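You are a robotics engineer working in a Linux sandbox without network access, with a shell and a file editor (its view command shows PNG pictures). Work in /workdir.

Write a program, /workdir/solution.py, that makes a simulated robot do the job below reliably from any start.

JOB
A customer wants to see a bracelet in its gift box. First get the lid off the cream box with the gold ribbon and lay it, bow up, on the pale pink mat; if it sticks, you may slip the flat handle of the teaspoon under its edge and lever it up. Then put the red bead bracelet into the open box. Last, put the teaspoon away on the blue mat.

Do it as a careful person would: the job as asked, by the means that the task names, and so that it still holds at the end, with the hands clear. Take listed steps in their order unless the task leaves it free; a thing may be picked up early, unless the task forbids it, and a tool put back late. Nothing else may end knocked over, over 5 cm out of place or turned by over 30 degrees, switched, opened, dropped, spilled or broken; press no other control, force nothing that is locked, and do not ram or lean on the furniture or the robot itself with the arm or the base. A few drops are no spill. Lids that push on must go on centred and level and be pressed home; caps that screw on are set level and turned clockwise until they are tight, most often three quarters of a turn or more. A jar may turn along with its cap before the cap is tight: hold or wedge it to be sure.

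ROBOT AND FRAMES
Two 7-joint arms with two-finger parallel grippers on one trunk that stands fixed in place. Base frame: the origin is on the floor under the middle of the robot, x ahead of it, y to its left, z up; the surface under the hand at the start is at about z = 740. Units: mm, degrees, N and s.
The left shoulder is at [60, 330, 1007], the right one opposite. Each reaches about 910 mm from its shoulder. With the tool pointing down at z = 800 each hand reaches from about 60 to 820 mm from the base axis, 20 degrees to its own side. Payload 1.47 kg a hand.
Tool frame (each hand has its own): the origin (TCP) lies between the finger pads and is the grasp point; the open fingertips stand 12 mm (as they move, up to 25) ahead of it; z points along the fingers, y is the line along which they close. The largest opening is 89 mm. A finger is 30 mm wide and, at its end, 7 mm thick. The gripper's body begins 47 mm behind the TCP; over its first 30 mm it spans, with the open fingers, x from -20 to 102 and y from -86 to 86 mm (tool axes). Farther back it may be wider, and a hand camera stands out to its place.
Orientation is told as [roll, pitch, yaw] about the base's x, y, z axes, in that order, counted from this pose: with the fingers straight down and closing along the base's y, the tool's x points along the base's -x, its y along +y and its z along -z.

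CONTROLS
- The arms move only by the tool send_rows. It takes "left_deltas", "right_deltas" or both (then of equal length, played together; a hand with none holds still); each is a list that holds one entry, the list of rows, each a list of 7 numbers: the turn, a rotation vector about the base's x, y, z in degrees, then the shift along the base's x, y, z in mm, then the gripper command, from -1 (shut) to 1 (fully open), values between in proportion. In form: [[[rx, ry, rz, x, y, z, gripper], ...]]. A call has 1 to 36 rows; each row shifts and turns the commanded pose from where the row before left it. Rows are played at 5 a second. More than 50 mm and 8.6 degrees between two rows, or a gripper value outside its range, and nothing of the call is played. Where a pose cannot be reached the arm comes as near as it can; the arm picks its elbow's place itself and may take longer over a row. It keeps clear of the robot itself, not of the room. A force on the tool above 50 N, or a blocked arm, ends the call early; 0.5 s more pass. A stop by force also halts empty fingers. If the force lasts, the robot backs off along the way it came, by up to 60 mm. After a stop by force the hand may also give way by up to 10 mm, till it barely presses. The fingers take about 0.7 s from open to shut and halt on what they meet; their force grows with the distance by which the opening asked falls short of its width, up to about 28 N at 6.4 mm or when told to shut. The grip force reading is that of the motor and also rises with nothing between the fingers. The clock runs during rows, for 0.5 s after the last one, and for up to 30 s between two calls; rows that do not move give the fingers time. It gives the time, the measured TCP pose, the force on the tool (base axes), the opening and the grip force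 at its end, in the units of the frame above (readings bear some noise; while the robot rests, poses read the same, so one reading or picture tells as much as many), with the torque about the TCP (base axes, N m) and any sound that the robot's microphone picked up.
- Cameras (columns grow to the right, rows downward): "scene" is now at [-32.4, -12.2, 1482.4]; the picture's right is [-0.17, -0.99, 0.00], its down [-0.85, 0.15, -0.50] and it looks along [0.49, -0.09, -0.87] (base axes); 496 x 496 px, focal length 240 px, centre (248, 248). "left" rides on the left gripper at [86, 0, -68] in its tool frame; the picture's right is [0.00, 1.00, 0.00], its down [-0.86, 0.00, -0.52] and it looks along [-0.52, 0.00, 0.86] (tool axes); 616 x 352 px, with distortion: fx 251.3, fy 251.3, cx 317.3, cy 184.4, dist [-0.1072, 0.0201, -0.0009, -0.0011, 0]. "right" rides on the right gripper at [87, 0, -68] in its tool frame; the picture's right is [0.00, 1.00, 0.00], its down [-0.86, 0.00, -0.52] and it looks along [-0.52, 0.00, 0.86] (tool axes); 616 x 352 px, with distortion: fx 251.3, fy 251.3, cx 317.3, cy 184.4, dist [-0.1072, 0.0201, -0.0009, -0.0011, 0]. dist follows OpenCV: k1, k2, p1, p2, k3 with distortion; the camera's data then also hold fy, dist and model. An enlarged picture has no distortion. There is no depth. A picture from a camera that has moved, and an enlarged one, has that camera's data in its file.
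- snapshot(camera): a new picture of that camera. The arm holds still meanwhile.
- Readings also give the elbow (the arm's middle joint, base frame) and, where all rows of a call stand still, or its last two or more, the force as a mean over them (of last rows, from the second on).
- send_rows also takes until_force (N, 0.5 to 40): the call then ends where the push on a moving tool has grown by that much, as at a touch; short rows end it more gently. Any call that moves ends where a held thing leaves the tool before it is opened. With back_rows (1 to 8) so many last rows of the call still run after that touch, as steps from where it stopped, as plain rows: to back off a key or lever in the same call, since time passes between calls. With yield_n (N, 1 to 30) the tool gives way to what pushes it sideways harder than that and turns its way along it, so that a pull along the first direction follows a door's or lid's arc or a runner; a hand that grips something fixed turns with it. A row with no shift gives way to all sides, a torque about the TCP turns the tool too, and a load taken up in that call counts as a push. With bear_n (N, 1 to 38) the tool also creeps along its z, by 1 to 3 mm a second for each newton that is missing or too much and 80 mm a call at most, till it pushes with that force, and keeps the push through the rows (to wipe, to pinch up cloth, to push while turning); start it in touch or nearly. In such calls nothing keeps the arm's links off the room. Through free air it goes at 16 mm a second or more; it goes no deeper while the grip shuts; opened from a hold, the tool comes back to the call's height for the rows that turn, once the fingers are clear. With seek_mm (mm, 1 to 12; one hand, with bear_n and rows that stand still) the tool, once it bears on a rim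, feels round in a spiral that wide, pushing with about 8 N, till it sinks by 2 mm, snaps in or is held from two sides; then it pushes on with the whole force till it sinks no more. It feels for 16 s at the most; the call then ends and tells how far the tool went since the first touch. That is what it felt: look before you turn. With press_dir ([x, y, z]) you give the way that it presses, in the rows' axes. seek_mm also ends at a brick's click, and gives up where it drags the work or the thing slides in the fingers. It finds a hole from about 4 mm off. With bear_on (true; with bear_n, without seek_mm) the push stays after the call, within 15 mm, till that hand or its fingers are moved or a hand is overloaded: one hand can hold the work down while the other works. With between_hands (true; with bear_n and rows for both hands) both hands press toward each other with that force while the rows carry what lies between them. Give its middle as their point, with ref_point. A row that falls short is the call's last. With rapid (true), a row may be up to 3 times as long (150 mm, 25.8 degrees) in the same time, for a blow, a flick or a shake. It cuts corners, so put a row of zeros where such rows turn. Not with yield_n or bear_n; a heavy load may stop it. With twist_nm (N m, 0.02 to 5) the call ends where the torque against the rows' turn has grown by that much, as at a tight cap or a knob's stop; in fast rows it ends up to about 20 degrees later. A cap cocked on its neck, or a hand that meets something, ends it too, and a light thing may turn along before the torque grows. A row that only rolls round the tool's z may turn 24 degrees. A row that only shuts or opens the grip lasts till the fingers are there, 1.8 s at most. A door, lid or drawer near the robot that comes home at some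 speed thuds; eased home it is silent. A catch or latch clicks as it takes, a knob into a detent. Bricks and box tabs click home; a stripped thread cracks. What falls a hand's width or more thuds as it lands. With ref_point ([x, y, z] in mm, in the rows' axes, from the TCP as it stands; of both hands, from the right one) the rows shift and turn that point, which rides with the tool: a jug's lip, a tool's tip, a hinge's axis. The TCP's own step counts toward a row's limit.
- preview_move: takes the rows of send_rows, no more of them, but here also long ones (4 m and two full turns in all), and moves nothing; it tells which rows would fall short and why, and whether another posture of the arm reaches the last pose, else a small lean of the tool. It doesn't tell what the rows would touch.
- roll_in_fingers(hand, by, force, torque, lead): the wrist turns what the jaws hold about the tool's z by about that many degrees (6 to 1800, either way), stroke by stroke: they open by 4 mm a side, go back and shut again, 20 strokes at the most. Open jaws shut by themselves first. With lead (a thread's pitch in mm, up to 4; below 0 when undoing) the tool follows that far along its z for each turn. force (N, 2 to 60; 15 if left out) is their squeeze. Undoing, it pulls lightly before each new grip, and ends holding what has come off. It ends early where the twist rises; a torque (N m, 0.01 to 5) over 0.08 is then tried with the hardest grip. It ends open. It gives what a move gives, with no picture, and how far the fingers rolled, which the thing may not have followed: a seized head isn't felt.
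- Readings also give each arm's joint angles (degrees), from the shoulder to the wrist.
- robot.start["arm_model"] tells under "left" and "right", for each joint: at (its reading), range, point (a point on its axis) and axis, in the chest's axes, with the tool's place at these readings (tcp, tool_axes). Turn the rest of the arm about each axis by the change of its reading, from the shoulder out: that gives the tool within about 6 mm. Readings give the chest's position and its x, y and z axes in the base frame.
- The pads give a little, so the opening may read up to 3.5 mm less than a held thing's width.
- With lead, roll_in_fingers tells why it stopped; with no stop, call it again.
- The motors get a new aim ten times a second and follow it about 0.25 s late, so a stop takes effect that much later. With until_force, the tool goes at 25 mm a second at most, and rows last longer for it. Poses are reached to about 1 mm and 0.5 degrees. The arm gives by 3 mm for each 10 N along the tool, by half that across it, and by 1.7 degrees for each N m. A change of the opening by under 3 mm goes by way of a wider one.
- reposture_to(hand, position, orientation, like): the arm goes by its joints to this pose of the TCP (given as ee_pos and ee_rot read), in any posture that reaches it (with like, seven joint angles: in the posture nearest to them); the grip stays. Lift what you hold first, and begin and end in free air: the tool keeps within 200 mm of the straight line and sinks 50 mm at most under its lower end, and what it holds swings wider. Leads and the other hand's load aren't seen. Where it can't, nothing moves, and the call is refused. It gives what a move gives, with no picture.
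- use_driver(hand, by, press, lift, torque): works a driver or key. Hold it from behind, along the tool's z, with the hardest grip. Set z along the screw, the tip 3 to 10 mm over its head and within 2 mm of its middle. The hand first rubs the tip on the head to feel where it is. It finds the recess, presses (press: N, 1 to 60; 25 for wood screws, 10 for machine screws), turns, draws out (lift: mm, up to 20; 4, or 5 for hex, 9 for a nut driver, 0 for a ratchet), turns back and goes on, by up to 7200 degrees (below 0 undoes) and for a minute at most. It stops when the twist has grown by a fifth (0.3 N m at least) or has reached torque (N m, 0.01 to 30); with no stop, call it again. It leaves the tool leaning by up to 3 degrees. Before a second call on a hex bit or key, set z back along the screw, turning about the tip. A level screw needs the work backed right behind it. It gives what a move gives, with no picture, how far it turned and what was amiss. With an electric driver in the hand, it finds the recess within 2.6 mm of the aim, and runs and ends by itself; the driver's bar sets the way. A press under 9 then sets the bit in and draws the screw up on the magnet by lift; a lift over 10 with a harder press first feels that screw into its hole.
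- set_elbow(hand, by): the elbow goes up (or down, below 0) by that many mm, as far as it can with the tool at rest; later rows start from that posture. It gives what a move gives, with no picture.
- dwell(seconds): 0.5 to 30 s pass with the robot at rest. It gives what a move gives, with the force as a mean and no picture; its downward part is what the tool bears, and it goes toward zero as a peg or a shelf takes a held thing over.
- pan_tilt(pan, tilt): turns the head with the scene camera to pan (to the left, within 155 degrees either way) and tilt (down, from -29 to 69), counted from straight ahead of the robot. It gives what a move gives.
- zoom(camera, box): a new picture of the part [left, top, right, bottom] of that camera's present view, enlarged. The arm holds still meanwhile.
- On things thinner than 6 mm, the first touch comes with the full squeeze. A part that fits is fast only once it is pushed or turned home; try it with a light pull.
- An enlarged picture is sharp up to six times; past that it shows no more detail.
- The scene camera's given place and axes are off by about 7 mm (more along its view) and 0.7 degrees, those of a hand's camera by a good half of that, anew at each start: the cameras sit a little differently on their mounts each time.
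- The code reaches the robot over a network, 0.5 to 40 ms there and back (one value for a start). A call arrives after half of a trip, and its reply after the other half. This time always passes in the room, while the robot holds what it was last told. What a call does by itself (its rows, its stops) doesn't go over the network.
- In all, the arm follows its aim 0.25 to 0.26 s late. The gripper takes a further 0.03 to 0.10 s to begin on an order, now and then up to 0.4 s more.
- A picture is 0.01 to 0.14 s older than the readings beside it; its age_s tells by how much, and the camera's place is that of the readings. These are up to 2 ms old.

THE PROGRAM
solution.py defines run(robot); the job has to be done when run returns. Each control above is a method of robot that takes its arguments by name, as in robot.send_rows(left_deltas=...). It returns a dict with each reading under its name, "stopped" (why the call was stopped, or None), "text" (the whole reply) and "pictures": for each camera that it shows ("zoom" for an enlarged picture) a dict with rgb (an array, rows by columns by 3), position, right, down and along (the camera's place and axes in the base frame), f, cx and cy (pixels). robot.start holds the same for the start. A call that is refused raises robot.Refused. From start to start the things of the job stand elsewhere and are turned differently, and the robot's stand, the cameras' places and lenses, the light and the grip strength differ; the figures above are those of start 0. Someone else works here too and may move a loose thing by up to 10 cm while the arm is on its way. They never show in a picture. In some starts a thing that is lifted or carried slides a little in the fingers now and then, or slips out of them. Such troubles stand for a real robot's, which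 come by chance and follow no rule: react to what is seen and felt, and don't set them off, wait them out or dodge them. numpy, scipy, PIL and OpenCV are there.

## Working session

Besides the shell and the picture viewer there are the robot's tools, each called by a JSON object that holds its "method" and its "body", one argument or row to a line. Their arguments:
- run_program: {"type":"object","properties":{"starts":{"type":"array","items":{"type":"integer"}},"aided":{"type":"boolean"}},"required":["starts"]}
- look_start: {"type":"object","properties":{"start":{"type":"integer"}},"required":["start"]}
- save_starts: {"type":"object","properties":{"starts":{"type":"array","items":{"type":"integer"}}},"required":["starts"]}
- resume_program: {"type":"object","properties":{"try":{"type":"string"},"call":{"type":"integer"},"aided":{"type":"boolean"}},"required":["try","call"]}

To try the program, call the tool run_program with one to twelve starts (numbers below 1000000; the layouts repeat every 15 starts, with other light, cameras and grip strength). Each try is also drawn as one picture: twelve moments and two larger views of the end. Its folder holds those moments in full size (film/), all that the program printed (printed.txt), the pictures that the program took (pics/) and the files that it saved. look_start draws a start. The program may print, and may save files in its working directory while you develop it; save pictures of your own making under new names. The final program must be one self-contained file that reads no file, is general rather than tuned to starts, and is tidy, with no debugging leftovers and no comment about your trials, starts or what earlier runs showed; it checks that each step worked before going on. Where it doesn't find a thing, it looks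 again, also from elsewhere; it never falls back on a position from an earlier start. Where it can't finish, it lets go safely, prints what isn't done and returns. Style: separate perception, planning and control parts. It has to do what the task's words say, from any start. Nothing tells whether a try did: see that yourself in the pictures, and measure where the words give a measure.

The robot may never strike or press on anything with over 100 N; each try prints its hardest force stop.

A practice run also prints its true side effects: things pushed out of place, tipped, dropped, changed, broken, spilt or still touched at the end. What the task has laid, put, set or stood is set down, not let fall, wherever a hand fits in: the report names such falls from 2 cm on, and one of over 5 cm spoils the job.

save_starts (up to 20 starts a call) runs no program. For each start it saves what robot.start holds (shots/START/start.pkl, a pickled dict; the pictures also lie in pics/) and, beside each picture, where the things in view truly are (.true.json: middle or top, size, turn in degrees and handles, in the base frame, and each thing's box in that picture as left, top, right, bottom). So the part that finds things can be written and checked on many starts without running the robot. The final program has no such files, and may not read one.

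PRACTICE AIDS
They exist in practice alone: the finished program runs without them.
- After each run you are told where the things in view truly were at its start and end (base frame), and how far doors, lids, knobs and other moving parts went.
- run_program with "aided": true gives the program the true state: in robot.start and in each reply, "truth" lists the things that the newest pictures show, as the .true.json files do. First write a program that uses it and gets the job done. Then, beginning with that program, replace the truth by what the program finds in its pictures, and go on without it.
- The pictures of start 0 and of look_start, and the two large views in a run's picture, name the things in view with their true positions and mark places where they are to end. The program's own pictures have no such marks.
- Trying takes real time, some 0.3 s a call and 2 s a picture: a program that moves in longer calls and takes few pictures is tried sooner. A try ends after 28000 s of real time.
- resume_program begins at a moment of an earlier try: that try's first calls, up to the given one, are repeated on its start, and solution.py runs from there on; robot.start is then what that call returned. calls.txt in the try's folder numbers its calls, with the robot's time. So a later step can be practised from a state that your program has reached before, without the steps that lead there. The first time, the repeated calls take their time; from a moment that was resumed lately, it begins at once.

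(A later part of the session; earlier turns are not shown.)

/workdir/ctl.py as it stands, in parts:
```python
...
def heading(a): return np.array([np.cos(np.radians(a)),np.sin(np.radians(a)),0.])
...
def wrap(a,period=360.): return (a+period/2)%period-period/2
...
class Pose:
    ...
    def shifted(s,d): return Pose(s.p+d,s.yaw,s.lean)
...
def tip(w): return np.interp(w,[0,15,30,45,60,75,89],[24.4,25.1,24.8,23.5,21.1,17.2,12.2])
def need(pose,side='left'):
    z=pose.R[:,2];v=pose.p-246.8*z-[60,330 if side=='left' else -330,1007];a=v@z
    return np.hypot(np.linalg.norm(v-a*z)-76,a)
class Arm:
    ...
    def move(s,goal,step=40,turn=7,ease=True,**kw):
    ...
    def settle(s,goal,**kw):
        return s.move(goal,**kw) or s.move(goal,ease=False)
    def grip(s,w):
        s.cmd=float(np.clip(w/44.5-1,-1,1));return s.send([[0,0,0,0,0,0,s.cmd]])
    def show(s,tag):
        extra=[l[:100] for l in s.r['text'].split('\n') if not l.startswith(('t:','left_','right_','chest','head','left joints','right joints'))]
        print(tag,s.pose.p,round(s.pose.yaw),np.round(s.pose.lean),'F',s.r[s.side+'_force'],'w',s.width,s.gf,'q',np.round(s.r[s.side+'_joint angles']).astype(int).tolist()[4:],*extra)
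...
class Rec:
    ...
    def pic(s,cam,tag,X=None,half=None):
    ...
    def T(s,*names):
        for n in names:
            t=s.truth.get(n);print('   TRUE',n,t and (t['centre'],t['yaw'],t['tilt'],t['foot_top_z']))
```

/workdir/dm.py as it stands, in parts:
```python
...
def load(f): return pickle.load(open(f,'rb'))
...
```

View /workdir/pics/m.png

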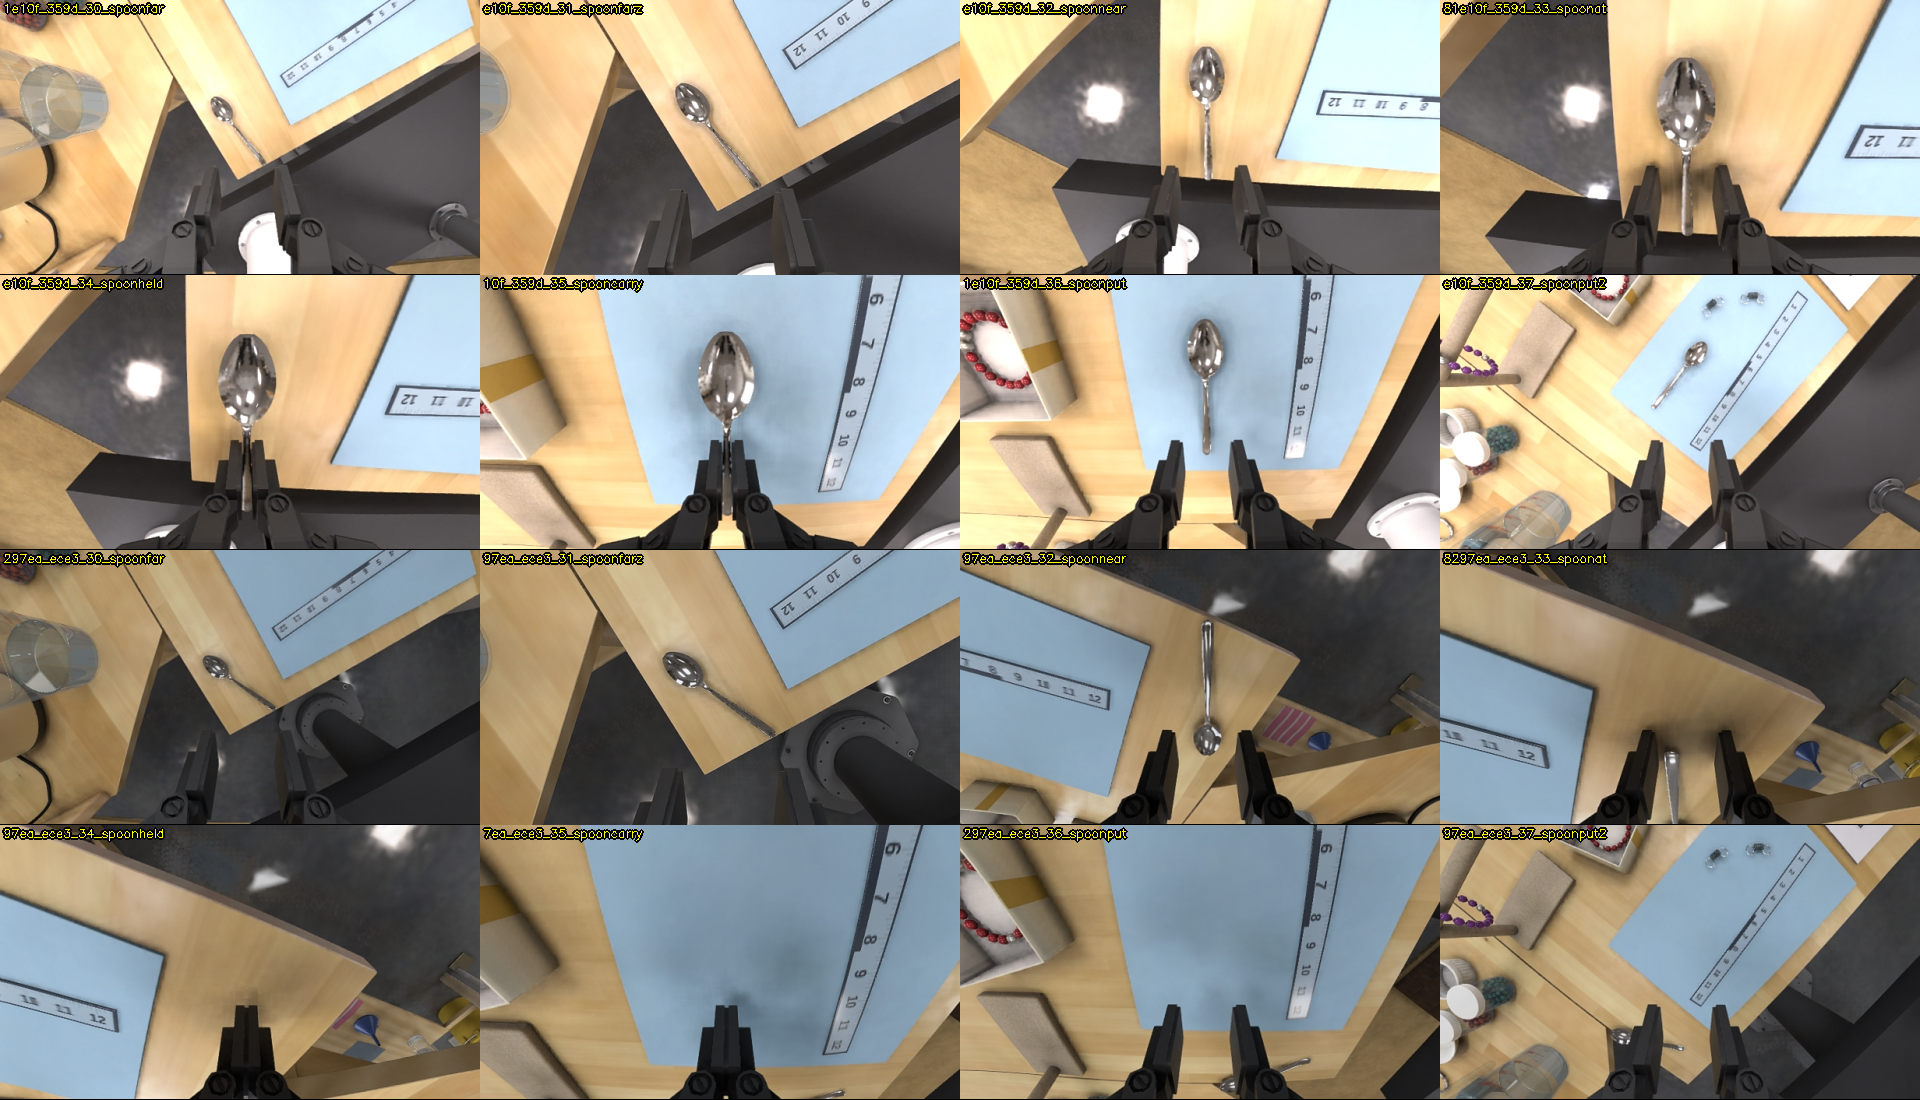

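```bash
cd /workdir; cat > exp.py <<'E'
import builtins
def run(robot):
    L,R=Arm(robot,'left'),Arm(robot,'right');d=Rec(robot,L,R)
    global print
    log=open(f'/workdir/data/{d.id}_{d.run}.log','w')
    def print(*a):
        builtins.print(*a,file=log,flush=True)
        if 'MOVED' in a[0] or '!' in a[0]: builtins.print(*a)
    R.move(Pose([330,-400,1080],0,[0,0]))
    L.move(Pose([330,330,1100],0,[0,0]))
    d.pic('scene','survey');d.pic('scene','surveyz',[520,100,740],330);d.pic('right','survey');d.pic('left','survey')
    def approach(n,plan,tag,hover):
        for it in range(3):
            C=d.C(n);G=plan()
            L.move(G.shifted(hover));d.pic('left',tag+'near');d.pic('left',tag+'nearz',C,100)
            if np.linalg.norm(d.C(n)-C)>4:print('! at hover');continue
            L.move(G.shifted([0,0,25]),step=15);d.pic('left',tag+'low')
            if np.linalg.norm(d.C(n)-C)>4:print('! at low');L.move(G.shifted(hover));continue
            if L.move(G,step=5,ease=False,until_force=4):L.show('! stop')
            else:L.move(G)
            d.pic('left',tag+'at')
            if np.linalg.norm(d.C(n)-C)>4:print('! at grasp');L.move(G.shifted(hover));continue
            return G
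    # lid
    L.cmd=48/44.5-1
    def lidplan():
        B=d.C('box lid');bow=d.truth['box lid']['yaw']+8
        psi,be=next((p,b) for p,b in[(0,25),(10,25),(15,32),(15,38),(18,40)] if need(Pose([*B[:2],860],bow+p,b*heading(bow+p+180)).shifted(-8*b/38*heading(bow+p+180)))<625 or p==18)
        yaw=bow+psi;f=heading(yaw+180);G=Pose([0,0,0],yaw,be*f)
        G.p=np.array([*B[:2],786+15*np.sin(np.radians(be))])+9*be/38*f-25*G.R[:,2];return G
    B=d.C('box lid');G=lidplan();be=np.linalg.norm(G.lean)
    L.move(Pose([B[0]-130,B[1]+30,1000],G.yaw,G.lean));d.pic('left','lidfar');d.pic('left','lidfarz',B,150)
    L.move(G.shifted([-30,0,90]))
    G=approach('box lid',lidplan,'lid',[0,0,50]);be=np.linalg.norm(G.lean);B=d.C('box lid')
    d.mine=('box lid',)
    L.grip(26);L.grip(0);L.show('lid')
    L.move(L.pose.shifted([0,0,42]),step=6);d.pic('left','lidheld');d.pic('scene','lifted',B,120);d.T('box lid','gift box')
    if d.C('gift box')[2]>765 or d.C('box lid')[2]<815:print('! lid stuck')
    rel=L.pose.R.T@(d.C('box lid')-L.pose.p)
    L.move(L.pose.shifted([-135,0,0]),step=25)
    M=d.C('pink bead mat')
    for dy in range(0,100,10):
        y2=125;P=Pose([0,0,0],y2,be*heading(y2+180));P.p=np.array([M[0]+15,M[1]+dy,770+15])-P.R@rel
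        if need(P)<638:break
    if L.move(Pose([*P.p[:2],P.p[2]+10],P.yaw,P.lean),step=30,turn=5):L.show('! lid carry')
    d.pic('right','lidplace');d.pic('left','lidplace');d.T('box lid');print('rel',rel,L.pose.R.T@(d.C('box lid')-L.pose.p))
    L.move(P.shifted([0,0,-27]),step=3,ease=False,until_force=2);L.show('liddown %d'%dy)
    L.grip(48);L.move(L.pose.shifted([0,0,45]-20*heading(-50)),step=15);d.pic('left','lidput');L.move(L.pose.shifted([-50,80,100]));d.pic('left','lidput2');d.pic('right','lidput3');d.T('box lid')
    # box look
    X=d.C('gift box')
    V=Pose([X[0]-70,X[1]+10,960],150,31*heading(-30));L.move(V);L.show('boxview');d.pic('left','boxfar');d.pic('left','boxfarz',X,110)
    # bracelet
    n='red stock bracelet';L.cmd=32/44.5-1
    C=d.C(n)
    L.move(Pose([C[0]-60,C[1]-30,950],0,[-5,0]));d.pic('left','ringfar');d.pic('left','ringfarz',C,120)
    approach(n,lambda:Pose([d.C(n)[0],d.C(n)[1]-33,741.5+tip(30)],0,[0,0]),'ring',[-15,0,60])
    d.mine=('box lid',n)
    L.grip(0);L.show('ring')
    L.move(L.pose.shifted([0,0,25]),step=8);d.pic('left','ringheld');d.T(n)
    rel=L.pose.R.T@(d.C(n)-L.pose.p);print('rel',rel)
    if L.move(Pose([min(X[0]-130,L.pose.p[0]),L.pose.p[1]-30,810],0,[0,0]),step=25):L.show('! ring carry')
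    for it in range(2):
        X=d.C('gift box');az=-18;t=30
        P=Pose([0,0,0],az+90,t*heading(az))
        P.p=np.array([X[0],X[1],742+5.5+33*np.sin(np.radians(t))])-P.R@rel
        if it==0:
            if L.move(Pose([X[0]-110,X[1]+10,P.p[2]+50],P.yaw,P.lean),step=25,turn=5):L.show('! ring carry')
            d.pic('left','ringcarry')
        if L.settle(P.shifted([0,0,50]),step=20):L.show('! ring carry')
        d.pic('left','ringover');L.show('over need %d'%need(P));d.T(n,'gift box');print('rel',L.pose.R.T@(d.C(n)-L.pose.p))
        if np.linalg.norm(d.C('gift box')-X)<4:break
    L.move(P.shifted([0,0,-15]),step=4,until_force=3,ease=False);L.show('touch');d.pic('left','ringin');d.T(n)
    L.move(L.pose.shifted([0,0,-18]),step=3,until_force=10,ease=False);L.show('press');d.pic('left','ringin2');d.T(n,'gift box')
    L.grip(21);L.move(L.pose.shifted([-10,0,60]),step=8);d.pic('left','ringput');d.T(n,'gift box')
    L.move(V);d.pic('left','ringput2');d.pic('left','ringput2z',X,110)
    # spoon
    n='bead spoon';C=d.C(n);L.cmd=32/44.5-1
    L.move(Pose([C[0]-20,C[1],960],150,20*heading(-30)));d.pic('left','spoonfar');d.pic('left','spoonfarz',C,130)
    def spoonplan():
        C=d.C(n);sy=d.truth[n]['yaw'];yaw=np.clip(150+wrap(sy+180-150),-15,320)
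        return Pose(np.array([*C[:2],741.5+tip(15)])-8*heading(sy),yaw,[0,0])
    G=approach(n,spoonplan,'spoon',[0,0,70])
    d.mine=('box lid','red stock bracelet',n)
    L.grip(0);L.show('spoon')
    L.move(L.pose.shifted([0,0,25]),step=8);d.pic('left','spoonheld');d.T(n)
    M=d.C('blue bead mat');P=Pose([M[0]+45,M[1]+90,G.p[2]+4],90 if G.yaw<180 else 270,[0,0])
    if L.move(P.shifted([0,0,22]),step=25,turn=6):L.show('! spoon carry')
    d.pic('left','spooncarry');d.T(n)
    L.move(P.shifted([0,0,-8]),step=3,until_force=2,ease=False);L.show('spoondown')
    L.grip(30);L.move(L.pose.shifted([0,0,70]),step=20);d.pic('left','spoonput');L.move(Pose([M[0],M[1]+120,980],130,20*heading(-50)));d.pic('left','spoonput2');d.pic('right','end');d.T(n)
E
cat ctl.py exp.py > solution.py
```

```text
(no output)
```

{"method": "run_program", "body": {
  "starts": [105,108,109,110,111,112,113,114,115,116,117,119],
  "aided": true
}}

```text
start 105: the program ran to its end; ended at 119 s after 96 calls; force stops 0; side effects: none; picture: runs/015_start105/film.png
truly, at the start (base frame, mm): box lid middle [690.0, 50.0, 782.0], turned 90.0 degrees; pink bead mat middle [488.0, -348.0, 742.0], turned 89.0 degrees; red stock bracelet middle [612.0, 294.0, 744.0], turned 85.0 degrees; gift box middle [690.0, 50.0, 761.0], turned 90.0 degrees; bead spoon middle [363.0, 256.0, 747.0], turned 24.0 degrees; blue bead mat middle [458.0, 18.0, 742.0], turned 89.0 degrees; spring bead stopper middle [496.0, -77.0, 749.0], turned 45.0 degrees; short ruler middle [400.0, -335.0, 745.0], turned 88.0 degrees; spring bead stopper middle [537.0, -24.0, 749.0], turned 80.0 degrees; long ruler middle [420.0, 18.0, 745.0], turned 95.0 degrees; purple bracelet middle [730.0,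 245.0, 852.0], turned 90.0 degrees; measuring jug middle [560.0, 490.0, 812.0], turned 30.0 degrees; far bead box lid middle [779.0, -160.0, 778.0], turned to -0.0 degrees (shut 0.0, open 115.0); bracelet arm middle [730.0, 220.0, 810.0], turned 90.0 degrees; teal jar cap middle [700.0, 400.0, 809.0], turned 90.0 degrees; far bead box middle [779.0, -159.0, 758.0], turned 90.0 degrees
truly, at the end (base frame, mm): box lid middle [504.0, -349.0, 770.0], turned 117.0 degrees; pink bead mat middle [488.0, -348.0, 742.0], turned 89.0 degrees; red stock bracelet middle [691.0, 50.0, 748.0], turned 157.0 degrees; gift box middle [690.0, 50.0, 761.0], turned 90.0 degrees; bead spoon middle [502.0, 117.0, 751.0], turned 90.0 degrees; blue bead mat middle [458.0, 18.0, 742.0], turned 89.0 degrees; long ruler middle [420.0, 18.0, 745.0], turned 95.0 degrees; spring bead stopper middle [537.0, -24.0, 749.0], turned 80.0 degrees; spring bead stopper middle [496.0, -77.0, 749.0], turned 45.0 degrees; purple bracelet middle [730.0, 245.0, 852.0], turned 90.0 degrees; short ruler middle [400.0, -335.0, 745.0], turned 88.0 degrees; bracelet arm middle [730.0, 220.0, 810.0], turned 90.0 degrees; beaded tassel earring middle [442.0, -611.0, 832.0], turned 90.0 degrees; branch earring stand middle [432.0, -586.0, 966.0], turned 90.0 degrees; teal jar cap middle [700.0, 400.0, 809.0], turned 90.0 degrees; square shouldered easel middle [531.0, -732.0, 1000.0], turned 66.0 degrees
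truly, parts that move: far bead box lid turns from 0 (shut) to 115 (open) degrees: -0 at the start, -0 to -0 on the way, -0 at the end; rear top drawer slides from 0 (shut) to 305 (open) mm: 0 at the start, 0 to 0 on the way, 0 at the end

start 108: the program ran to its end; ended at 124 s after 97 calls; force stops 0; side effects: none; picture: runs/015_start108/film.png
truly, at the start (base frame, mm): box lid middle [790.0, 50.0, 782.0], turned 90.0 degrees; pink bead mat middle [588.0, -348.0, 742.0], turned 89.0 degrees; red stock bracelet middle [716.0, 266.0, 744.0], turned -22.0 degrees; gift box middle [790.0, 50.0, 761.0], turned 90.0 degrees; bead spoon middle [476.0, 260.0, 747.0], turned 29.0 degrees; blue bead mat middle [558.0, 18.0, 742.0], turned 89.0 degrees; long ruler middle [520.0, 19.0, 745.0], turned 95.0 degrees; short ruler middle [500.0, -335.0, 745.0], turned 88.0 degrees; spring bead stopper middle [596.0, -77.0, 749.0], turned 45.0 degrees; spring bead stopper middle [637.0, -24.0, 749.0], turned 80.0 degrees; measuring jug middle [660.0, 490.0, 812.0], turned 30.0 degrees
truly, at the end (base frame, mm): box lid middle [604.0, -308.0, 770.0], turned 125.0 degrees; pink bead mat middle [588.0, -348.0, 742.0], turned 89.0 degrees; red stock bracelet middle [788.0, 52.0, 748.0], turned 50.0 degrees; gift box middle [789.0, 51.0, 761.0], turned 114.0 degrees; bead spoon middle [473.0, 260.0, 747.0], turned 29.0 degrees; blue bead mat middle [559.0, 18.0, 742.0], turned 89.0 degrees; long ruler middle [521.0, 19.0, 745.0], turned 95.0 degrees; spring bead stopper middle [637.0, -25.0, 749.0], turned 80.0 degrees; purple bracelet middle [830.0, 245.0, 852.0], turned 90.0 degrees; spring bead stopper middle [596.0, -77.0, 749.0], turned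 45.0 degrees; bracelet arm middle [830.0, 220.0, 810.0], turned 90.0 degrees; short ruler middle [500.0, -335.0, 745.0], turned 88.0 degrees; teal jar cap middle [800.0, 400.0, 809.0], turned 90.0 degrees; measuring jug middle [660.0, 490.0, 812.0], turned 30.0 degrees; beaded tassel earring middle [542.0, -611.0, 832.0], turned 90.0 degrees; branch earring stand middle [532.0, -586.0, 966.0], turned 90.0 degrees
truly, parts that move: far bead box lid turns from 0 (shut) to 115 (open) degrees: -0 at the start, -0 to -0 on the way, -0 at the end
! lid stuck
! spoon carry [467.7 256.5 790.8] 209 [-0.  0.] F [0.0, -0.4, 0.4] w 0.0 21.6 q [7, 32, 34] stopped in row 2 (left hand): the held thing left the tool; the commanded pose is now the measured o

start 109: the program ran to its end; ended at 114 s after 96 calls; force stops 0; side effects: none; picture: runs/015_start109/film.png
truly, at the start (base frame, mm): box lid middle [740.0, 50.0, 782.0], turned 90.0 degrees; pink bead mat middle [538.0, -348.0, 742.0], turned 89.0 degrees; red stock bracelet middle [659.0, 259.0, 744.0], turned -85.0 degrees; gift box middle [740.0, 50.0, 761.0], turned 90.0 degrees; bead spoon middle [430.0, 291.0, 747.0], turned 10.0 degrees; blue bead mat middle [508.0, 18.0, 742.0], turned 89.0 degrees; long ruler middle [470.0, 18.0, 745.0], turned 95.0 degrees; spring bead stopper middle [546.0, -77.0, 749.0], turned 45.0 degrees; short ruler middle [450.0, -335.0, 745.0], turned 88.0 degrees; measuring jug middle [610.0, 490.0, 812.0], turned 30.0 degrees; spring bead stopper middle [587.0, -24.0, 749.0], turned 80.0 degrees; purple bracelet middle [780.0, 245.0, 852.0], turned 90.0 degrees
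truly, at the end (base frame, mm): box lid middle [553.0, -321.0, 770.0], turned 117.0 degrees; pink bead mat middle [538.0, -348.0, 742.0], turned 89.0 degrees; red stock bracelet middle [738.0, 52.0, 748.0], turned -12.0 degrees; gift box middle [740.0, 51.0, 761.0], turned 90.0 degrees; bead spoon middle [552.0, 115.0, 751.0], turned 91.0 degrees; blue bead mat middle [508.0, 18.0, 742.0], turned 89.0 degrees; long ruler middle [470.0, 18.0, 745.0], turned 95.0 degrees; spring bead stopper middle [587.0, -24.0, 749.0], turned 80.0 degrees; purple bracelet middle [780.0, 245.0, 852.0], turned 90.0 degrees; spring bead stopper middle [546.0, -77.0, 749.0], turned 45.0 degrees; bracelet arm middle [780.0, 220.0, 810.0], turned 90.0 degrees; short ruler middle [450.0, -335.0, 745.0], turned 88.0 degrees; beaded tassel earring middle [492.0, -611.0, 832.0], turned 90.0 degrees; branch earring stand middle [482.0, -586.0, 966.0], turned 90.0 degrees; teal jar cap middle [750.0, 400.0, 809.0], turned 90.0 degrees; measuring jug middle [610.0, 490.0, 812.0], turned 30.0 degrees
truly, parts that move: far bead box lid turns from 0 (shut) to 115 (open) degrees: -0 at the start, -0 to -0 on the way, -0 at the end; rear top drawer slides from 0 (shut) to 305 (open) mm: 0 at the start, 0 to 0 on the way, 0 at the end

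start 110: the program ran to its end; ended at 120 s after 96 calls; force stops 0; side effects: none; picture: runs/015_start110/film.png
truly, at the start (base frame, mm): box lid middle [790.0, 50.0, 782.0], turned 90.0 degrees; pink bead mat middle [588.0, -348.0, 742.0], turned 89.0 degrees; red stock bracelet middle [632.0, 258.0, 744.0], turned 6.0 degrees; gift box middle [790.0, 50.0, 761.0], turned 90.0 degrees; bead spoon middle [503.0, 260.0, 747.0], turned -178.0 degrees; blue bead mat middle [558.0, 18.0, 742.0], turned 89.0 degrees; long ruler middle [520.0, 19.0, 745.0], turned 95.0 degrees; spring bead stopper middle [596.0, -77.0, 749.0], turned 45.0 degrees; short ruler middle [500.0, -335.0, 745.0], turned 88.0 degrees; spring bead stopper middle [637.0, -24.0, 749.0], turned 80.0 degrees
truly, at the end (base frame, mm): box lid middle [604.0, -298.0, 770.0], turned 117.0 degrees; pink bead mat middle [588.0, -348.0, 742.0], turned 89.0 degrees; red stock bracelet middle [789.0, 50.0, 748.0], turned 78.0 degrees; gift box middle [789.0, 49.0, 761.0], turned 105.0 degrees; bead spoon middle [603.0, 100.0, 751.0], turned -90.0 degrees; blue bead mat middle [558.0, 18.0, 742.0], turned 89.0 degrees; long ruler middle [520.0, 19.0, 745.0], turned 95.0 degrees; spring bead stopper middle [637.0, -24.0, 749.0], turned 80.0 degrees; spring bead stopper middle [596.0, -77.0, 749.0], turned 45.0 degrees; purple bracelet middle [830.0, 245.0, 852.0], turned 90.0 degrees; bracelet arm middle [830.0, 220.0, 810.0], turned 90.0 degrees; short ruler middle [500.0, -335.0, 745.0], turned 88.0 degrees; teal jar cap middle [800.0, 400.0, 809.0], turned 90.0 degrees; measuring jug middle [660.0, 490.0, 812.0], turned 30.0 degrees; beaded tassel earring middle [542.0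, -611.0, 832.0], turned 90.0 degrees; branch earring stand middle [532.0, -586.0, 966.0], turned 90.0 degrees
truly, parts that move: far bead box lid turns from 0 (shut) to 115 (open) degrees: -0 at the start, -0 to -0 on the way, -0 at the end

start 111: the program ran to its end; ended at 118 s after 99 calls; force stops 0; side effects: none; picture: runs/015_start111/film.png
truly, at the start (base frame, mm): box lid middle [790.0, 100.0, 782.0], turned 90.0 degrees; pink bead mat middle [588.0, -298.0, 742.0], turned 89.0 degrees; red stock bracelet middle [680.0, 310.0, 744.0], turned 90.0 degrees; gift box middle [790.0, 100.0, 761.0], turned 90.0 degrees; bead spoon middle [505.0, 307.0, 747.0], turned -160.0 degrees; blue bead mat middle [558.0, 68.0, 742.0], turned 89.0 degrees; long ruler middle [520.0, 69.0, 745.0], turned 95.0 degrees; short ruler middle [500.0, -285.0, 745.0], turned 88.0 degrees; spring bead stopper middle [596.0, -27.0, 749.0], turned 45.0 degrees; spring bead stopper middle [637.0, 26.0, 749.0], turned 80.0 degrees
truly, at the end (base frame, mm): box lid middle [814.0, 107.0, 782.0], turned 99.0 degrees; pink bead mat middle [588.0, -298.0, 742.0], turned 89.0 degrees; red stock bracelet middle [768.0, 97.0, 790.0], turned 165.0 degrees; gift box middle [814.0, 106.0, 761.0], turned 99.0 degrees; bead spoon middle [602.0, 151.0, 751.0], turned -90.0 degrees; blue bead mat middle [558.0, 68.0, 742.0], turned 89.0 degrees; long ruler middle [520.0, 69.0, 745.0], turned 95.0 degrees; wire script pendant middle [566.0, -531.0, 1108.0], turned 90.0 degrees; spring bead stopper middle [637.0, 26.0, 749.0], turned 80.0 degrees; spring bead stopper middle [596.0, -27.0, 749.0], turned 45.0 degrees; purple bracelet middle [830.0, 295.0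, 852.0], turned 90.0 degrees; bracelet arm middle [830.0, 270.0, 810.0], turned 90.0 degrees; beaded tassel earring middle [542.0, -561.0, 832.0], turned 90.0 degrees; branch earring stand middle [532.0, -536.0, 966.0], turned 90.0 degrees; short ruler middle [500.0, -285.0, 745.0], turned 88.0 degrees; teal jar cap middle [800.0, 450.0, 809.0], turned 90.0 degrees
truly, parts that move: far bead box lid turns from 0 (shut) to 115 (open) degrees: -0 at the start, -0 to -0 on the way, -0 at the end; rear top drawer slides from 0 (shut) to 305 (open) mm: 0 at the start, 0 to 0 on the way, 0 at the end
! lid stuck
  MOVED gift box [790.0, 100.0, 761.0] [803.0, 103.0, 761.0] 105.0 101.0 t 73.8
  MOVED gift box [803.0, 103.0, 761.0] [814.0, 106.0, 761.0] 101.0 99.0 t 75.5

start 112: the program ran to its end; ended at 109 s after 126 calls; force stops 0; side effects: red stock bracelet was let fall 3 cm into its place; picture: runs/015_start112/film.png
truly, at the start (base frame, mm): box lid middle [740.0, 100.0, 782.0], turned 90.0 degrees; pink bead mat middle [538.0, -298.0, 742.0], turned 89.0 degrees; red stock bracelet middle [645.0, 329.0, 744.0], turned 101.0 degrees; gift box middle [740.0, 100.0, 761.0], turned 90.0 degrees; bead spoon middle [394.0, 329.0, 747.0], turned 140.0 degrees; blue bead mat middle [508.0, 68.0, 742.0], turned 89.0 degrees; spring bead stopper middle [546.0, -27.0, 749.0], turned 45.0 degrees; spring bead stopper middle [587.0, 26.0, 749.0], turned 80.0 degrees; long ruler middle [470.0, 68.0, 745.0], turned 95.0 degrees; short ruler middle [450.0, -285.0, 745.0], turned 88.0 degrees; measuring jug middle [610.0, 540.0, 812.0], turned 30.0 degrees; purple bracelet middle [780.0, 295.0, 852.0], turned 90.0 degrees; far bead box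 lid middle [829.0, -110.0, 778.0], turned to -0.0 degrees (shut 0.0, open 115.0); teal jar cap middle [750.0, 450.0, 809.0], turned 90.0 degrees; far bead box middle [829.0, -109.0, 758.0], turned 90.0 degrees; teal bead jar middle [750.0, 450.0, 776.0], turned 90.0 degrees
truly, at the end (base frame, mm): box lid middle [740.0, 100.0, 782.0], turned 90.0 degrees; pink bead mat middle [538.0, -298.0, 742.0], turned 89.0 degrees; red stock bracelet middle [619.0, 219.0, 748.0], turned 134.0 degrees; gift box middle [740.0, 100.0, 761.0], turned 90.0 degrees; bead spoon middle [394.0, 329.0, 747.0], turned 140.0 degrees; blue bead mat middle [508.0, 68.0, 742.0], turned 89.0 degrees; long ruler middle [470.0, 68.0, 745.0], turned 95.0 degrees; spring bead stopper middle [587.0, 26.0, 749.0], turned 80.0 degrees; purple bracelet middle [780.0, 295.0, 852.0], turned 90.0 degrees; bracelet arm middle [780.0, 270.0, 810.0], turned 90.0 degrees; spring bead stopper middle [546.0, -27.0, 749.0], turned 45.0 degrees; navy blue bead middle [717.0, -30.0, 748.0], turned 22.0 degrees; navy blue bead middle [727.0, -31.0, 748.0], turned -20.0 degrees; navy blue bead middle [717.0, -41.0, 748.0], turned 138.0 degrees; navy blue bead middle [727.0, -41.0, 748.0], turned -68.0 degrees; navy blue bead middle [717.0, -50.0, 748.0], turned -62.0 degrees
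truly, parts that move: far bead box lid turns from 0 (shut) to 115 (open) degrees: -0 at the start, -0 to -0 on the way, -0 at the end
! lid stuck

start 113: the program ran to its end; ended at 117 s after 104 calls; force stops 0; side effects: gift box was pushed out of place; stock bracelet red was dropped, not set down; red stock bracelet was let fall 5 cm into its place; picture: runs/015_start113/film.png
truly, at the start (base frame, mm): box lid middle [740.0, 100.0, 782.0], turned 90.0 degrees; pink bead mat middle [538.0, -298.0, 742.0], turned 89.0 degrees; red stock bracelet middle [639.0, 322.0, 744.0], turned -81.0 degrees; gift box middle [740.0, 100.0, 761.0], turned 90.0 degrees; bead spoon middle [400.0, 350.0, 747.0], turned -10.0 degrees; blue bead mat middle [508.0, 68.0, 742.0], turned 89.0 degrees; long ruler middle [470.0, 68.0, 745.0], turned 95.0 degrees; short ruler middle [450.0, -285.0, 745.0], turned 88.0 degrees; spring bead stopper middle [546.0, -27.0, 749.0], turned 45.0 degrees; spring bead stopper middle [587.0, 26.0, 749.0], turned 80.0 degrees; purple bracelet middle [780.0, 295.0, 852.0], turned 90.0 degrees; measuring jug middle [610.0, 540.0, 812.0], turned 30.0 degrees
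truly, at the end (base frame, mm): box lid middle [788.0, 57.0, 786.0], turned 73.0 degrees; pink bead mat middle [538.0, -298.0, 742.0], turned 89.0 degrees; red stock bracelet middle [733.0, 102.0, 762.0], turned -26.0 degrees; gift box middle [828.0, 45.0, 761.0], turned 74.0 degrees; bead spoon middle [542.0, 154.0, 751.0], turned -106.0 degrees; blue bead mat middle [508.0, 68.0, 742.0], turned 89.0 degrees; long ruler middle [470.0, 68.0, 745.0], turned 95.0 degrees; spring bead stopper middle [587.0, 26.0, 749.0], turned 80.0 degrees; purple bracelet middle [780.0, 295.0, 852.0], turned 90.0 degrees; spring bead stopper middle [546.0, -27.0, 749.0], turned 45.0 degrees; beaded tassel earring middle [492.0, -561.0, 832.0], turned 90.0 degrees; bracelet arm middle [780.0, 270.0, 810.0], turned 90.0 degrees; branch earring stand middle [482.0, -536.0, 966.0], turned 90.0 degrees; short ruler middle [450.0, -285.0, 745.0], turned 88.0 degrees; square shouldered easel middle [581.0, -682.0, 1000.0], turned 66.0 degrees; teal jar cap middle [750.0, 450.0, 809.0], turned 90.0 degrees
truly, parts that move: far bead box lid turns from 0 (shut) to 115 (open) degrees: -0 at the start, -0 to -0 on the way, -0 at the end; rear top drawer slides from 0 (shut) to 305 (open) mm: 0 at the start, 0 to 0 on the way, 0 at the end
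  MOVED gift box [739.0, 101.0, 761.0] [784.0, 74.0, 761.0] 90.0 77.0 t 72.5
  MOVED gift box [784.0, 74.0, 761.0] [826.0, 46.0, 761.0] 77.0 75.0 t 74.8
  MOVED bead spoon [400.0, 350.0, 747.0] [475.0, 300.0, 747.0] -10.0 -17.0 t 93.8
! at low

start 114: the program ran to its end; ended at 119 s after 96 calls; force stops 0; side effects: none; picture: runs/015_start114/film.png
truly, at the start (base frame, mm): box lid middle [790.0, 50.0, 782.0], turned 90.0 degrees; pink bead mat middle [588.0, -348.0, 742.0], turned 88.0 degrees; red stock bracelet middle [647.0, 272.0, 744.0], turned 36.0 degrees; gift box middle [790.0, 50.0, 761.0], turned 90.0 degrees; bead spoon middle [520.0, 270.0, 747.0], turned 90.0 degrees; blue bead mat middle [558.0, 18.0, 742.0], turned 89.0 degrees; long ruler middle [520.0, 18.0, 745.0], turned 95.0 degrees; spring bead stopper middle [596.0, -77.0, 749.0], turned 45.0 degrees; spring bead stopper middle [637.0, -24.0, 749.0], turned 80.0 degrees; short ruler middle [500.0, -336.0, 745.0], turned 88.0 degrees
truly, at the end (base frame, mm): box lid middle [603.0, -298.0, 770.0], turned 117.0 degrees; pink bead mat middle [588.0, -348.0, 742.0], turned 89.0 degrees; red stock bracelet middle [787.0, 51.0, 748.0], turned 105.0 degrees; gift box middle [789.0, 50.0, 761.0], turned 105.0 degrees; bead spoon middle [603.0, 117.0, 751.0], turned 90.0 degrees; blue bead mat middle [558.0, 18.0, 742.0], turned 89.0 degrees; long ruler middle [520.0, 18.0, 745.0], turned 95.0 degrees; spring bead stopper middle [637.0, -24.0, 749.0], turned 80.0 degrees; purple bracelet middle [830.0, 245.0, 852.0], turned 90.0 degrees; spring bead stopper middle [596.0, -77.0, 749.0], turned 45.0 degrees; bracelet arm middle [830.0, 220.0, 810.0],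 turned 90.0 degrees; short ruler middle [500.0, -336.0, 745.0], turned 88.0 degrees; teal jar cap middle [800.0, 400.0, 809.0], turned 90.0 degrees; measuring jug middle [660.0, 490.0, 812.0], turned 30.0 degrees; beaded tassel earring middle [541.0, -611.0, 832.0], turned 90.0 degrees; branch earring stand middle [532.0, -587.0, 966.0], turned 90.0 degrees
truly, parts that move: far bead box lid turns from 0 (shut) to 115 (open) degrees: -0 at the start, -0 to -0 on the way, -0 at the end

start 115: the program ran to its end; ended at 113 s after 95 calls; force stops 0; side effects: none; picture: runs/015_start115/film.png
truly, at the start (base frame, mm): box lid middle [790.0, 50.0, 782.0], turned 90.0 degrees; pink bead mat middle [588.0, -348.0, 742.0], turned 88.0 degrees; red stock bracelet middle [724.0, 258.0, 744.0], turned -96.0 degrees; gift box middle [790.0, 50.0, 761.0], turned 90.0 degrees; bead spoon middle [552.0, 272.0, 747.0], turned -143.0 degrees; blue bead mat middle [558.0, 18.0, 742.0], turned 89.0 degrees; spring bead stopper middle [596.0, -77.0, 749.0], turned 45.0 degrees; long ruler middle [520.0, 18.0, 745.0], turned 95.0 degrees; spring bead stopper middle [637.0, -24.0, 749.0], turned 80.0 degrees; short ruler middle [500.0, -336.0, 745.0], turned 88.0 degrees; measuring jug middle [660.0, 490.0, 812.0], turned 30.0 degrees; purple bracelet middle [830.0, 245.0, 852.0], turned 90.0 degrees; teal jar cap middle [800.0, 400.0, 809.0], turned 90.0 degrees; teal bead jar middle [800.0, 400.0, 776.0], turned 90.0 degrees
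truly, at the end (base frame, mm): box lid middle [600.0, -302.0, 770.0], turned 116.0 degrees; pink bead mat middle [588.0, -348.0, 742.0], turned 89.0 degrees; red stock bracelet middle [789.0, 51.0, 748.0], turned -25.0 degrees; gift box middle [790.0, 51.0, 761.0], turned 105.0 degrees; bead spoon middle [602.0, 101.0, 751.0], turned -90.0 degrees; blue bead mat middle [558.0, 18.0, 742.0], turned 89.0 degrees; long ruler middle [520.0, 18.0, 745.0], turned 95.0 degrees; spring bead stopper middle [637.0, -24.0, 749.0], turned 80.0 degrees; purple bracelet middle [830.0, 245.0, 852.0], turned 90.0 degrees; spring bead stopper middle [596.0, -77.0, 749.0], turned 45.0 degrees; bracelet arm middle [830.0, 220.0, 810.0], turned 90.0 degrees; short ruler middle [500.0, -336.0, 745.0], turned 88.0 degrees; teal jar cap middle [800.0, 400.0, 809.0], turned 90.0 degrees; measuring jug middle [660.0, 490.0, 812.0], turned 30.0 degrees; beaded tassel earring middle [541.0, -611.0, 832.0], turned 90.0 degrees; branch earring stand middle [532.0, -587.0, 966.0], turned 90.0 degrees
truly, parts that move: far bead box lid turns from 0 (shut) to 115 (open) degrees: -0 at the start, -0 to -0 on the way, -0 at the end

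start 116: the program ran to its end; ended at 117 s after 96 calls; force stops 0; side effects: none; picture: runs/015_start116/film.png
truly, at the start (base frame, mm): box lid middle [790.0, 50.0, 782.0], turned 90.0 degrees; pink bead mat middle [588.0, -348.0, 742.0], turned 89.0 degrees; red stock bracelet middle [707.0, 272.0, 744.0], turned -25.0 degrees; gift box middle [790.0, 50.0, 761.0], turned 90.0 degrees; bead spoon middle [486.0, 234.0, 747.0], turned -4.0 degrees; blue bead mat middle [558.0, 18.0, 742.0], turned 89.0 degrees; short ruler middle [500.0, -335.0, 745.0], turned 88.0 degrees; spring bead stopper middle [596.0, -77.0, 749.0], turned 45.0 degrees; long ruler middle [520.0, 19.0, 745.0], turned 95.0 degrees; spring bead stopper middle [637.0, -24.0, 749.0], turned 80.0 degrees; measuring jug middle [660.0, 490.0, 812.0], turned 30.0 degrees
truly, at the end (base frame, mm): box lid middle [603.0, -307.0, 770.0], turned 117.0 degrees; pink bead mat middle [588.0, -348.0, 742.0], turned 89.0 degrees; red stock bracelet middle [790.0, 49.0, 748.0], turned 47.0 degrees; gift box middle [791.0, 49.0, 761.0], turned 105.0 degrees; bead spoon middle [484.0, 232.0, 747.0], turned -4.0 degrees; blue bead mat middle [558.0, 18.0, 742.0], turned 89.0 degrees; long ruler middle [520.0, 18.0, 745.0], turned 95.0 degrees; spring bead stopper middle [637.0, -24.0, 749.0], turned 80.0 degrees; purple bracelet middle [830.0, 245.0, 852.0], turned 90.0 degrees; spring bead stopper middle [596.0, -77.0, 749.0], turned 45.0 degrees; bracelet arm middle [830.0, 220.0, 810.0], turned 90.0 degrees; short ruler middle [500.0, -335.0, 745.0], turned 88.0 degrees; teal jar cap middle [800.0, 400.0, 809.0], turned 90.0 degrees; measuring jug middle [660.0, 490.0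, 812.0], turned 30.0 degrees; beaded tassel earring middle [542.0, -611.0, 832.0], turned 90.0 degrees; branch earring stand middle [532.0, -586.0, 966.0], turned 90.0 degrees
truly, parts that move: far bead box lid turns from 0 (shut) to 115 (open) degrees: -0 at the start, -0 to -0 on the way, -0 at the end
! spoon carry [478.8 232.8 789.8] 176 [-0. -0.] F [-0.1, 0.1, 0.1] w 0.0 21.7 q [10, 33, 1] stopped in row 1 (left hand): the held thing left the tool; the commanded pose is now the measured o

start 117: the program ran to its end; ended at 119 s after 97 calls; force stops 0; side effects: none; picture: runs/015_start117/film.png
truly, at the start (base frame, mm): box lid middle [790.0, 50.0, 782.0], turned 90.0 degrees; pink bead mat middle [588.0, -348.0, 742.0], turned 89.0 degrees; red stock bracelet middle [720.0, 280.0, 744.0], turned -109.0 degrees; gift box middle [790.0, 50.0, 761.0], turned 90.0 degrees; bead spoon middle [546.0, 274.0, 747.0], turned 134.0 degrees; blue bead mat middle [558.0, 18.0, 742.0], turned 89.0 degrees; spring bead stopper middle [596.0, -77.0, 749.0], turned 45.0 degrees; short ruler middle [500.0, -335.0, 745.0], turned 88.0 degrees; long ruler middle [520.0, 19.0, 745.0], turned 95.0 degrees; spring bead stopper middle [637.0, -24.0, 749.0], turned 80.0 degrees; measuring jug middle [660.0, 490.0, 812.0], turned 30.0 degrees
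truly, at the end (base frame, mm): box lid middle [600.0, -291.0, 770.0], turned 116.0 degrees; pink bead mat middle [588.0, -348.0, 742.0], turned 89.0 degrees; red stock bracelet middle [786.0, 50.0, 748.0], turned -40.0 degrees; gift box middle [789.0, 50.0, 761.0], turned 105.0 degrees; bead spoon middle [603.0, 115.0, 751.0], turned 91.0 degrees; blue bead mat middle [558.0, 18.0, 742.0], turned 89.0 degrees; long ruler middle [520.0, 18.0, 745.0], turned 95.0 degrees; spring bead stopper middle [637.0, -24.0, 749.0], turned 80.0 degrees; purple bracelet middle [830.0, 245.0, 852.0], turned 90.0 degrees; spring bead stopper middle [596.0, -77.0, 749.0], turned 45.0 degrees; bracelet arm middle [830.0, 220.0, 810.0], turned 90.0 degrees; short ruler middle [500.0, -335.0, 745.0], turned 88.0 degrees; teal jar cap middle [800.0, 400.0, 809.0], turned 90.0 degrees; measuring jug middle [660.0, 490.0, 812.0], turned 30.0 degrees; beaded tassel earring middle [542.0, -611.0, 832.0], turned 90.0 degrees; branch earring stand middle [532.0, -586.0, 966.0], turned 90.0 degrees
truly, parts that move: far bead box lid turns from 0 (shut) to 115 (open) degrees: -0 at the start, -0 to -0 on the way, -0 at the end

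start 119: the program ran to its end; ended at 115 s after 99 calls; force stops 0; side effects: box lid was let fall 3 cm into its place; picture: runs/015_start119/film.png
truly, at the start (base frame, mm): box lid middle [740.0, 100.0, 782.0], turned 90.0 degrees; pink bead mat middle [538.0, -298.0, 742.0], turned 88.0 degrees; red stock bracelet middle [557.0, 317.0, 744.0], turned 147.0 degrees; gift box middle [740.0, 100.0, 761.0], turned 90.0 degrees; bead spoon middle [413.0, 338.0, 747.0], turned 7.0 degrees; blue bead mat middle [508.0, 68.0, 742.0], turned 89.0 degrees; spring bead stopper middle [546.0, -27.0, 749.0], turned 45.0 degrees; short ruler middle [450.0, -286.0, 745.0], turned 88.0 degrees; long ruler middle [470.0, 68.0, 745.0], turned 95.0 degrees; spring bead stopper middle [587.0, 26.0, 749.0], turned 80.0 degrees; measuring jug middle [610.0, 540.0, 812.0], turned 30.0 degrees
truly, at the end (base frame, mm): box lid middle [577.0, -182.0, 770.0], turned 112.0 degrees; pink bead mat middle [538.0, -298.0, 742.0], turned 88.0 degrees; red stock bracelet middle [739.0, 100.0, 748.0], turned -141.0 degrees; gift box middle [740.0, 100.0, 761.0], turned 90.0 degrees; bead spoon middle [553.0, 164.0, 751.0], turned 90.0 degrees; blue bead mat middle [508.0, 68.0, 742.0], turned 89.0 degrees; long ruler middle [470.0, 68.0, 745.0], turned 95.0 degrees; spring bead stopper middle [587.0, 26.0, 749.0], turned 80.0 degrees; spring bead stopper middle [546.0, -27.0, 749.0], turned 45.0 degrees; purple bracelet middle [780.0, 295.0, 852.0], turned 90.0 degrees; beaded tassel earring middle [491.0, -561.0, 832.0], turned 90.0 degrees; bracelet arm middle [780.0, 270.0, 810.0], turned 90.0 degrees; branch earring stand middle [482.0, -537.0, 966.0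], turned 90.0 degrees; short ruler middle [450.0, -286.0, 745.0], turned 88.0 degrees; square shouldered easel middle [581.0, -682.0, 1000.0], turned 66.0 degrees; teal jar cap middle [750.0, 450.0, 809.0], turned 90.0 degrees
truly, parts that move: far bead box lid turns from 0 (shut) to 115 (open) degrees: -0 at the start, -0 to -0 on the way, -0 at the end
```

```bash
cd /workdir; cat > ids.py <<'E'
import glob,cv2,os,sys
def ids():
    out={}
    for r in sorted(glob.glob('runs/0[1-9][4-9]*')+glob.glob('runs/0[2-9]*')):
        out[r]=r
    return out
E
python3 - <<'E'
import glob,pickle,cv2,json,numpy as np,os
# map data ids to starts via the first scene snapshot
m={}
for r in sorted(glob.glob('runs/01[45]_*')):
    f=sorted(glob.glob(r+'/pics/*scene.png'))[1];m[int(cv2.imread(f).sum())]=r.split('/')[1]
for f in glob.glob('data/*_01_survey.pkl'):
    k=int(pickle.load(open(f,'rb'))['pic']['rgb'].sum());pre=os.path.basename(f).rsplit('_',2)[0]
    name='s'+m[k].split('start')[1]+'r'+m[k][1:3]
    for g in glob.glob('data/'+pre+'*'): os.rename(g,g.replace(pre,name))
E
for s in 108 111 112 113 119; do echo == $s; head -8 data/s${s}r15.log | cut -c1-210; done
```

```text
== 108
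lid [787.3  55.5 815. ] 113 [ 13. -29.] F [0.5, -0.5, 0.7] w 18.1 27.9 q [44, 50, -75]
   TRUE box lid ([789.0, 51.0, 811.0], 113.0, 1, [785.0, 838.0])
   TRUE gift box ([790.0, 50.0, 761.0], 113.0, 0, [740.0, 782.0])
! lid stuck
   TRUE box lid ([604.0, -306.0, 792.0], 125.0, 1, [765.0, 820.0])
rel [-20.5   0.8  42.8] [-23.6  -0.2  46.1]
liddown 40 [ 601.5 -303.3  821.7] 125 [ 18. -26.] F [0.7, -0.3, 0.4] w 16.1 28.0 q [32, 38, -19] stopped in row 9 (left hand): the force on the tool changed by as much as was asked; the commanded p
   TRUE box lid ([604.0, -308.0, 770.0], 125.0, 0, [744.0, 796.0])
== 111
lid [788.6 105.5 815.5] 113 [ 12. -30.] F [0.0, -0.4, 2.4] w 18.0 28.3 q [49, 52, -82]
   TRUE box lid ([791.0, 100.0, 782.0], 105.0, 0, [756.0, 808.0])
   TRUE gift box ([790.0, 100.0, 761.0], 105.0, 0, [740.0, 782.0])
! lid stuck
   TRUE box lid ([791.0, 100.0, 782.0], 105.0, 0, [756.0, 808.0])
rel [-34.8  -0.7  66.2] [-228.1 -380.4  -36.7]
liddown 0 [ 598.  -294.3  831.9] 125 [ 18. -26.] F [-0.1, 0.9, 0.2] w 0.0 22.3 q [32, 35, -22]
   TRUE box lid ([791.0, 100.0, 782.0], 105.0, 0, [756.0, 808.0])
== 112
lid [ 460.2  235.6 1044.9] 45 [  0. -11.] F [0.2, -0.2, -0.8] w 0.1 21.1 q [88, 155, 176]
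   TRUE box lid ([740.0, 100.0, 782.0], 90.0, 0, [756.0, 808.0])
   TRUE gift box ([740.0, 100.0, 761.0], 90.0, 0, [740.0, 782.0])
! lid stuck
   TRUE box lid ([740.0, 100.0, 782.0], 90.0, 0, [756.0, 808.0])
rel [-140.4 -252.4  307.5] [-233.2 -334.4  309.8]
liddown 90 [ 326.9  185.5 1072.2] 52 [  1. -12.] F [0.7, 0.6, -0.6] w 0.1 20.9 q [61, 155, 175] left hand out of reach, approached as far as the arm can: row 1 (row 1: the arm would meet the robot
   TRUE box lid ([740.0, 100.0, 782.0], 90.0, 0, [756.0, 808.0])
== 113
lid [739.4 103.7 815.8] 98 [  3. -25.] F [-0.5, -0.2, 0.5] w 18.1 27.8 q [40, 59, -90]
   TRUE box lid ([739.0, 101.0, 824.0], 90.0, 0, [798.0, 850.0])
   TRUE gift box ([739.0, 101.0, 761.0], 90.0, 0, [740.0, 782.0])
   TRUE box lid ([668.0, 100.0, 788.0], 91.0, 21, [744.0, 832.0])
rel [-11.    0.6  32.4] [-250.6 -320.   -72.1]
liddown 0 [ 551.6 -294.3  792. ] 125 [ 14. -20.] F [-0.4, 0.5, 0.0] w 0.2 21.4 q [30, 38, -17]
   TRUE box lid ([668.0, 100.0, 788.0], 91.0, 21, [744.0, 832.0])
boxview [668.8 111.  960.9] 150 [ 27. -15.] F [-0.3, 0.0, 0.3] w 48.1 0.0 q [37, 29, -37]
== 119
lid [739.7 105.5 816.7] 98 [  4. -25.] F [-0.3, 0.6, 0.7] w 18.0 28.2 q [-20, 53, -62]
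   TRUE box lid ([741.0, 100.0, 824.0], 90.0, 1, [797.0, 850.0])
   TRUE gift box ([741.0, 100.0, 761.0], 90.0, 0, [740.0, 782.0])
   TRUE box lid ([570.0, -179.0, 803.0], 109.0, 1, [776.0, 830.0])
rel [-9.5 -0.3 33.2] [-9.6  0.1 34. ]
liddown 0 [ 569.5 -174.4  836.2] 118 [ 12. -22.] F [0.3, 0.1, 0.2] w 18.0 27.7 q [-92, 66, 16]
   TRUE box lid ([577.0, -182.0, 770.0], 112.0, 0, [744.0, 796.0])
boxview [671.4 111.5 961.8] 150 [ 26. -16.] F [0.0, 0.5, 0.2] w 48.3 0.0 q [-92, 71, 31]
```

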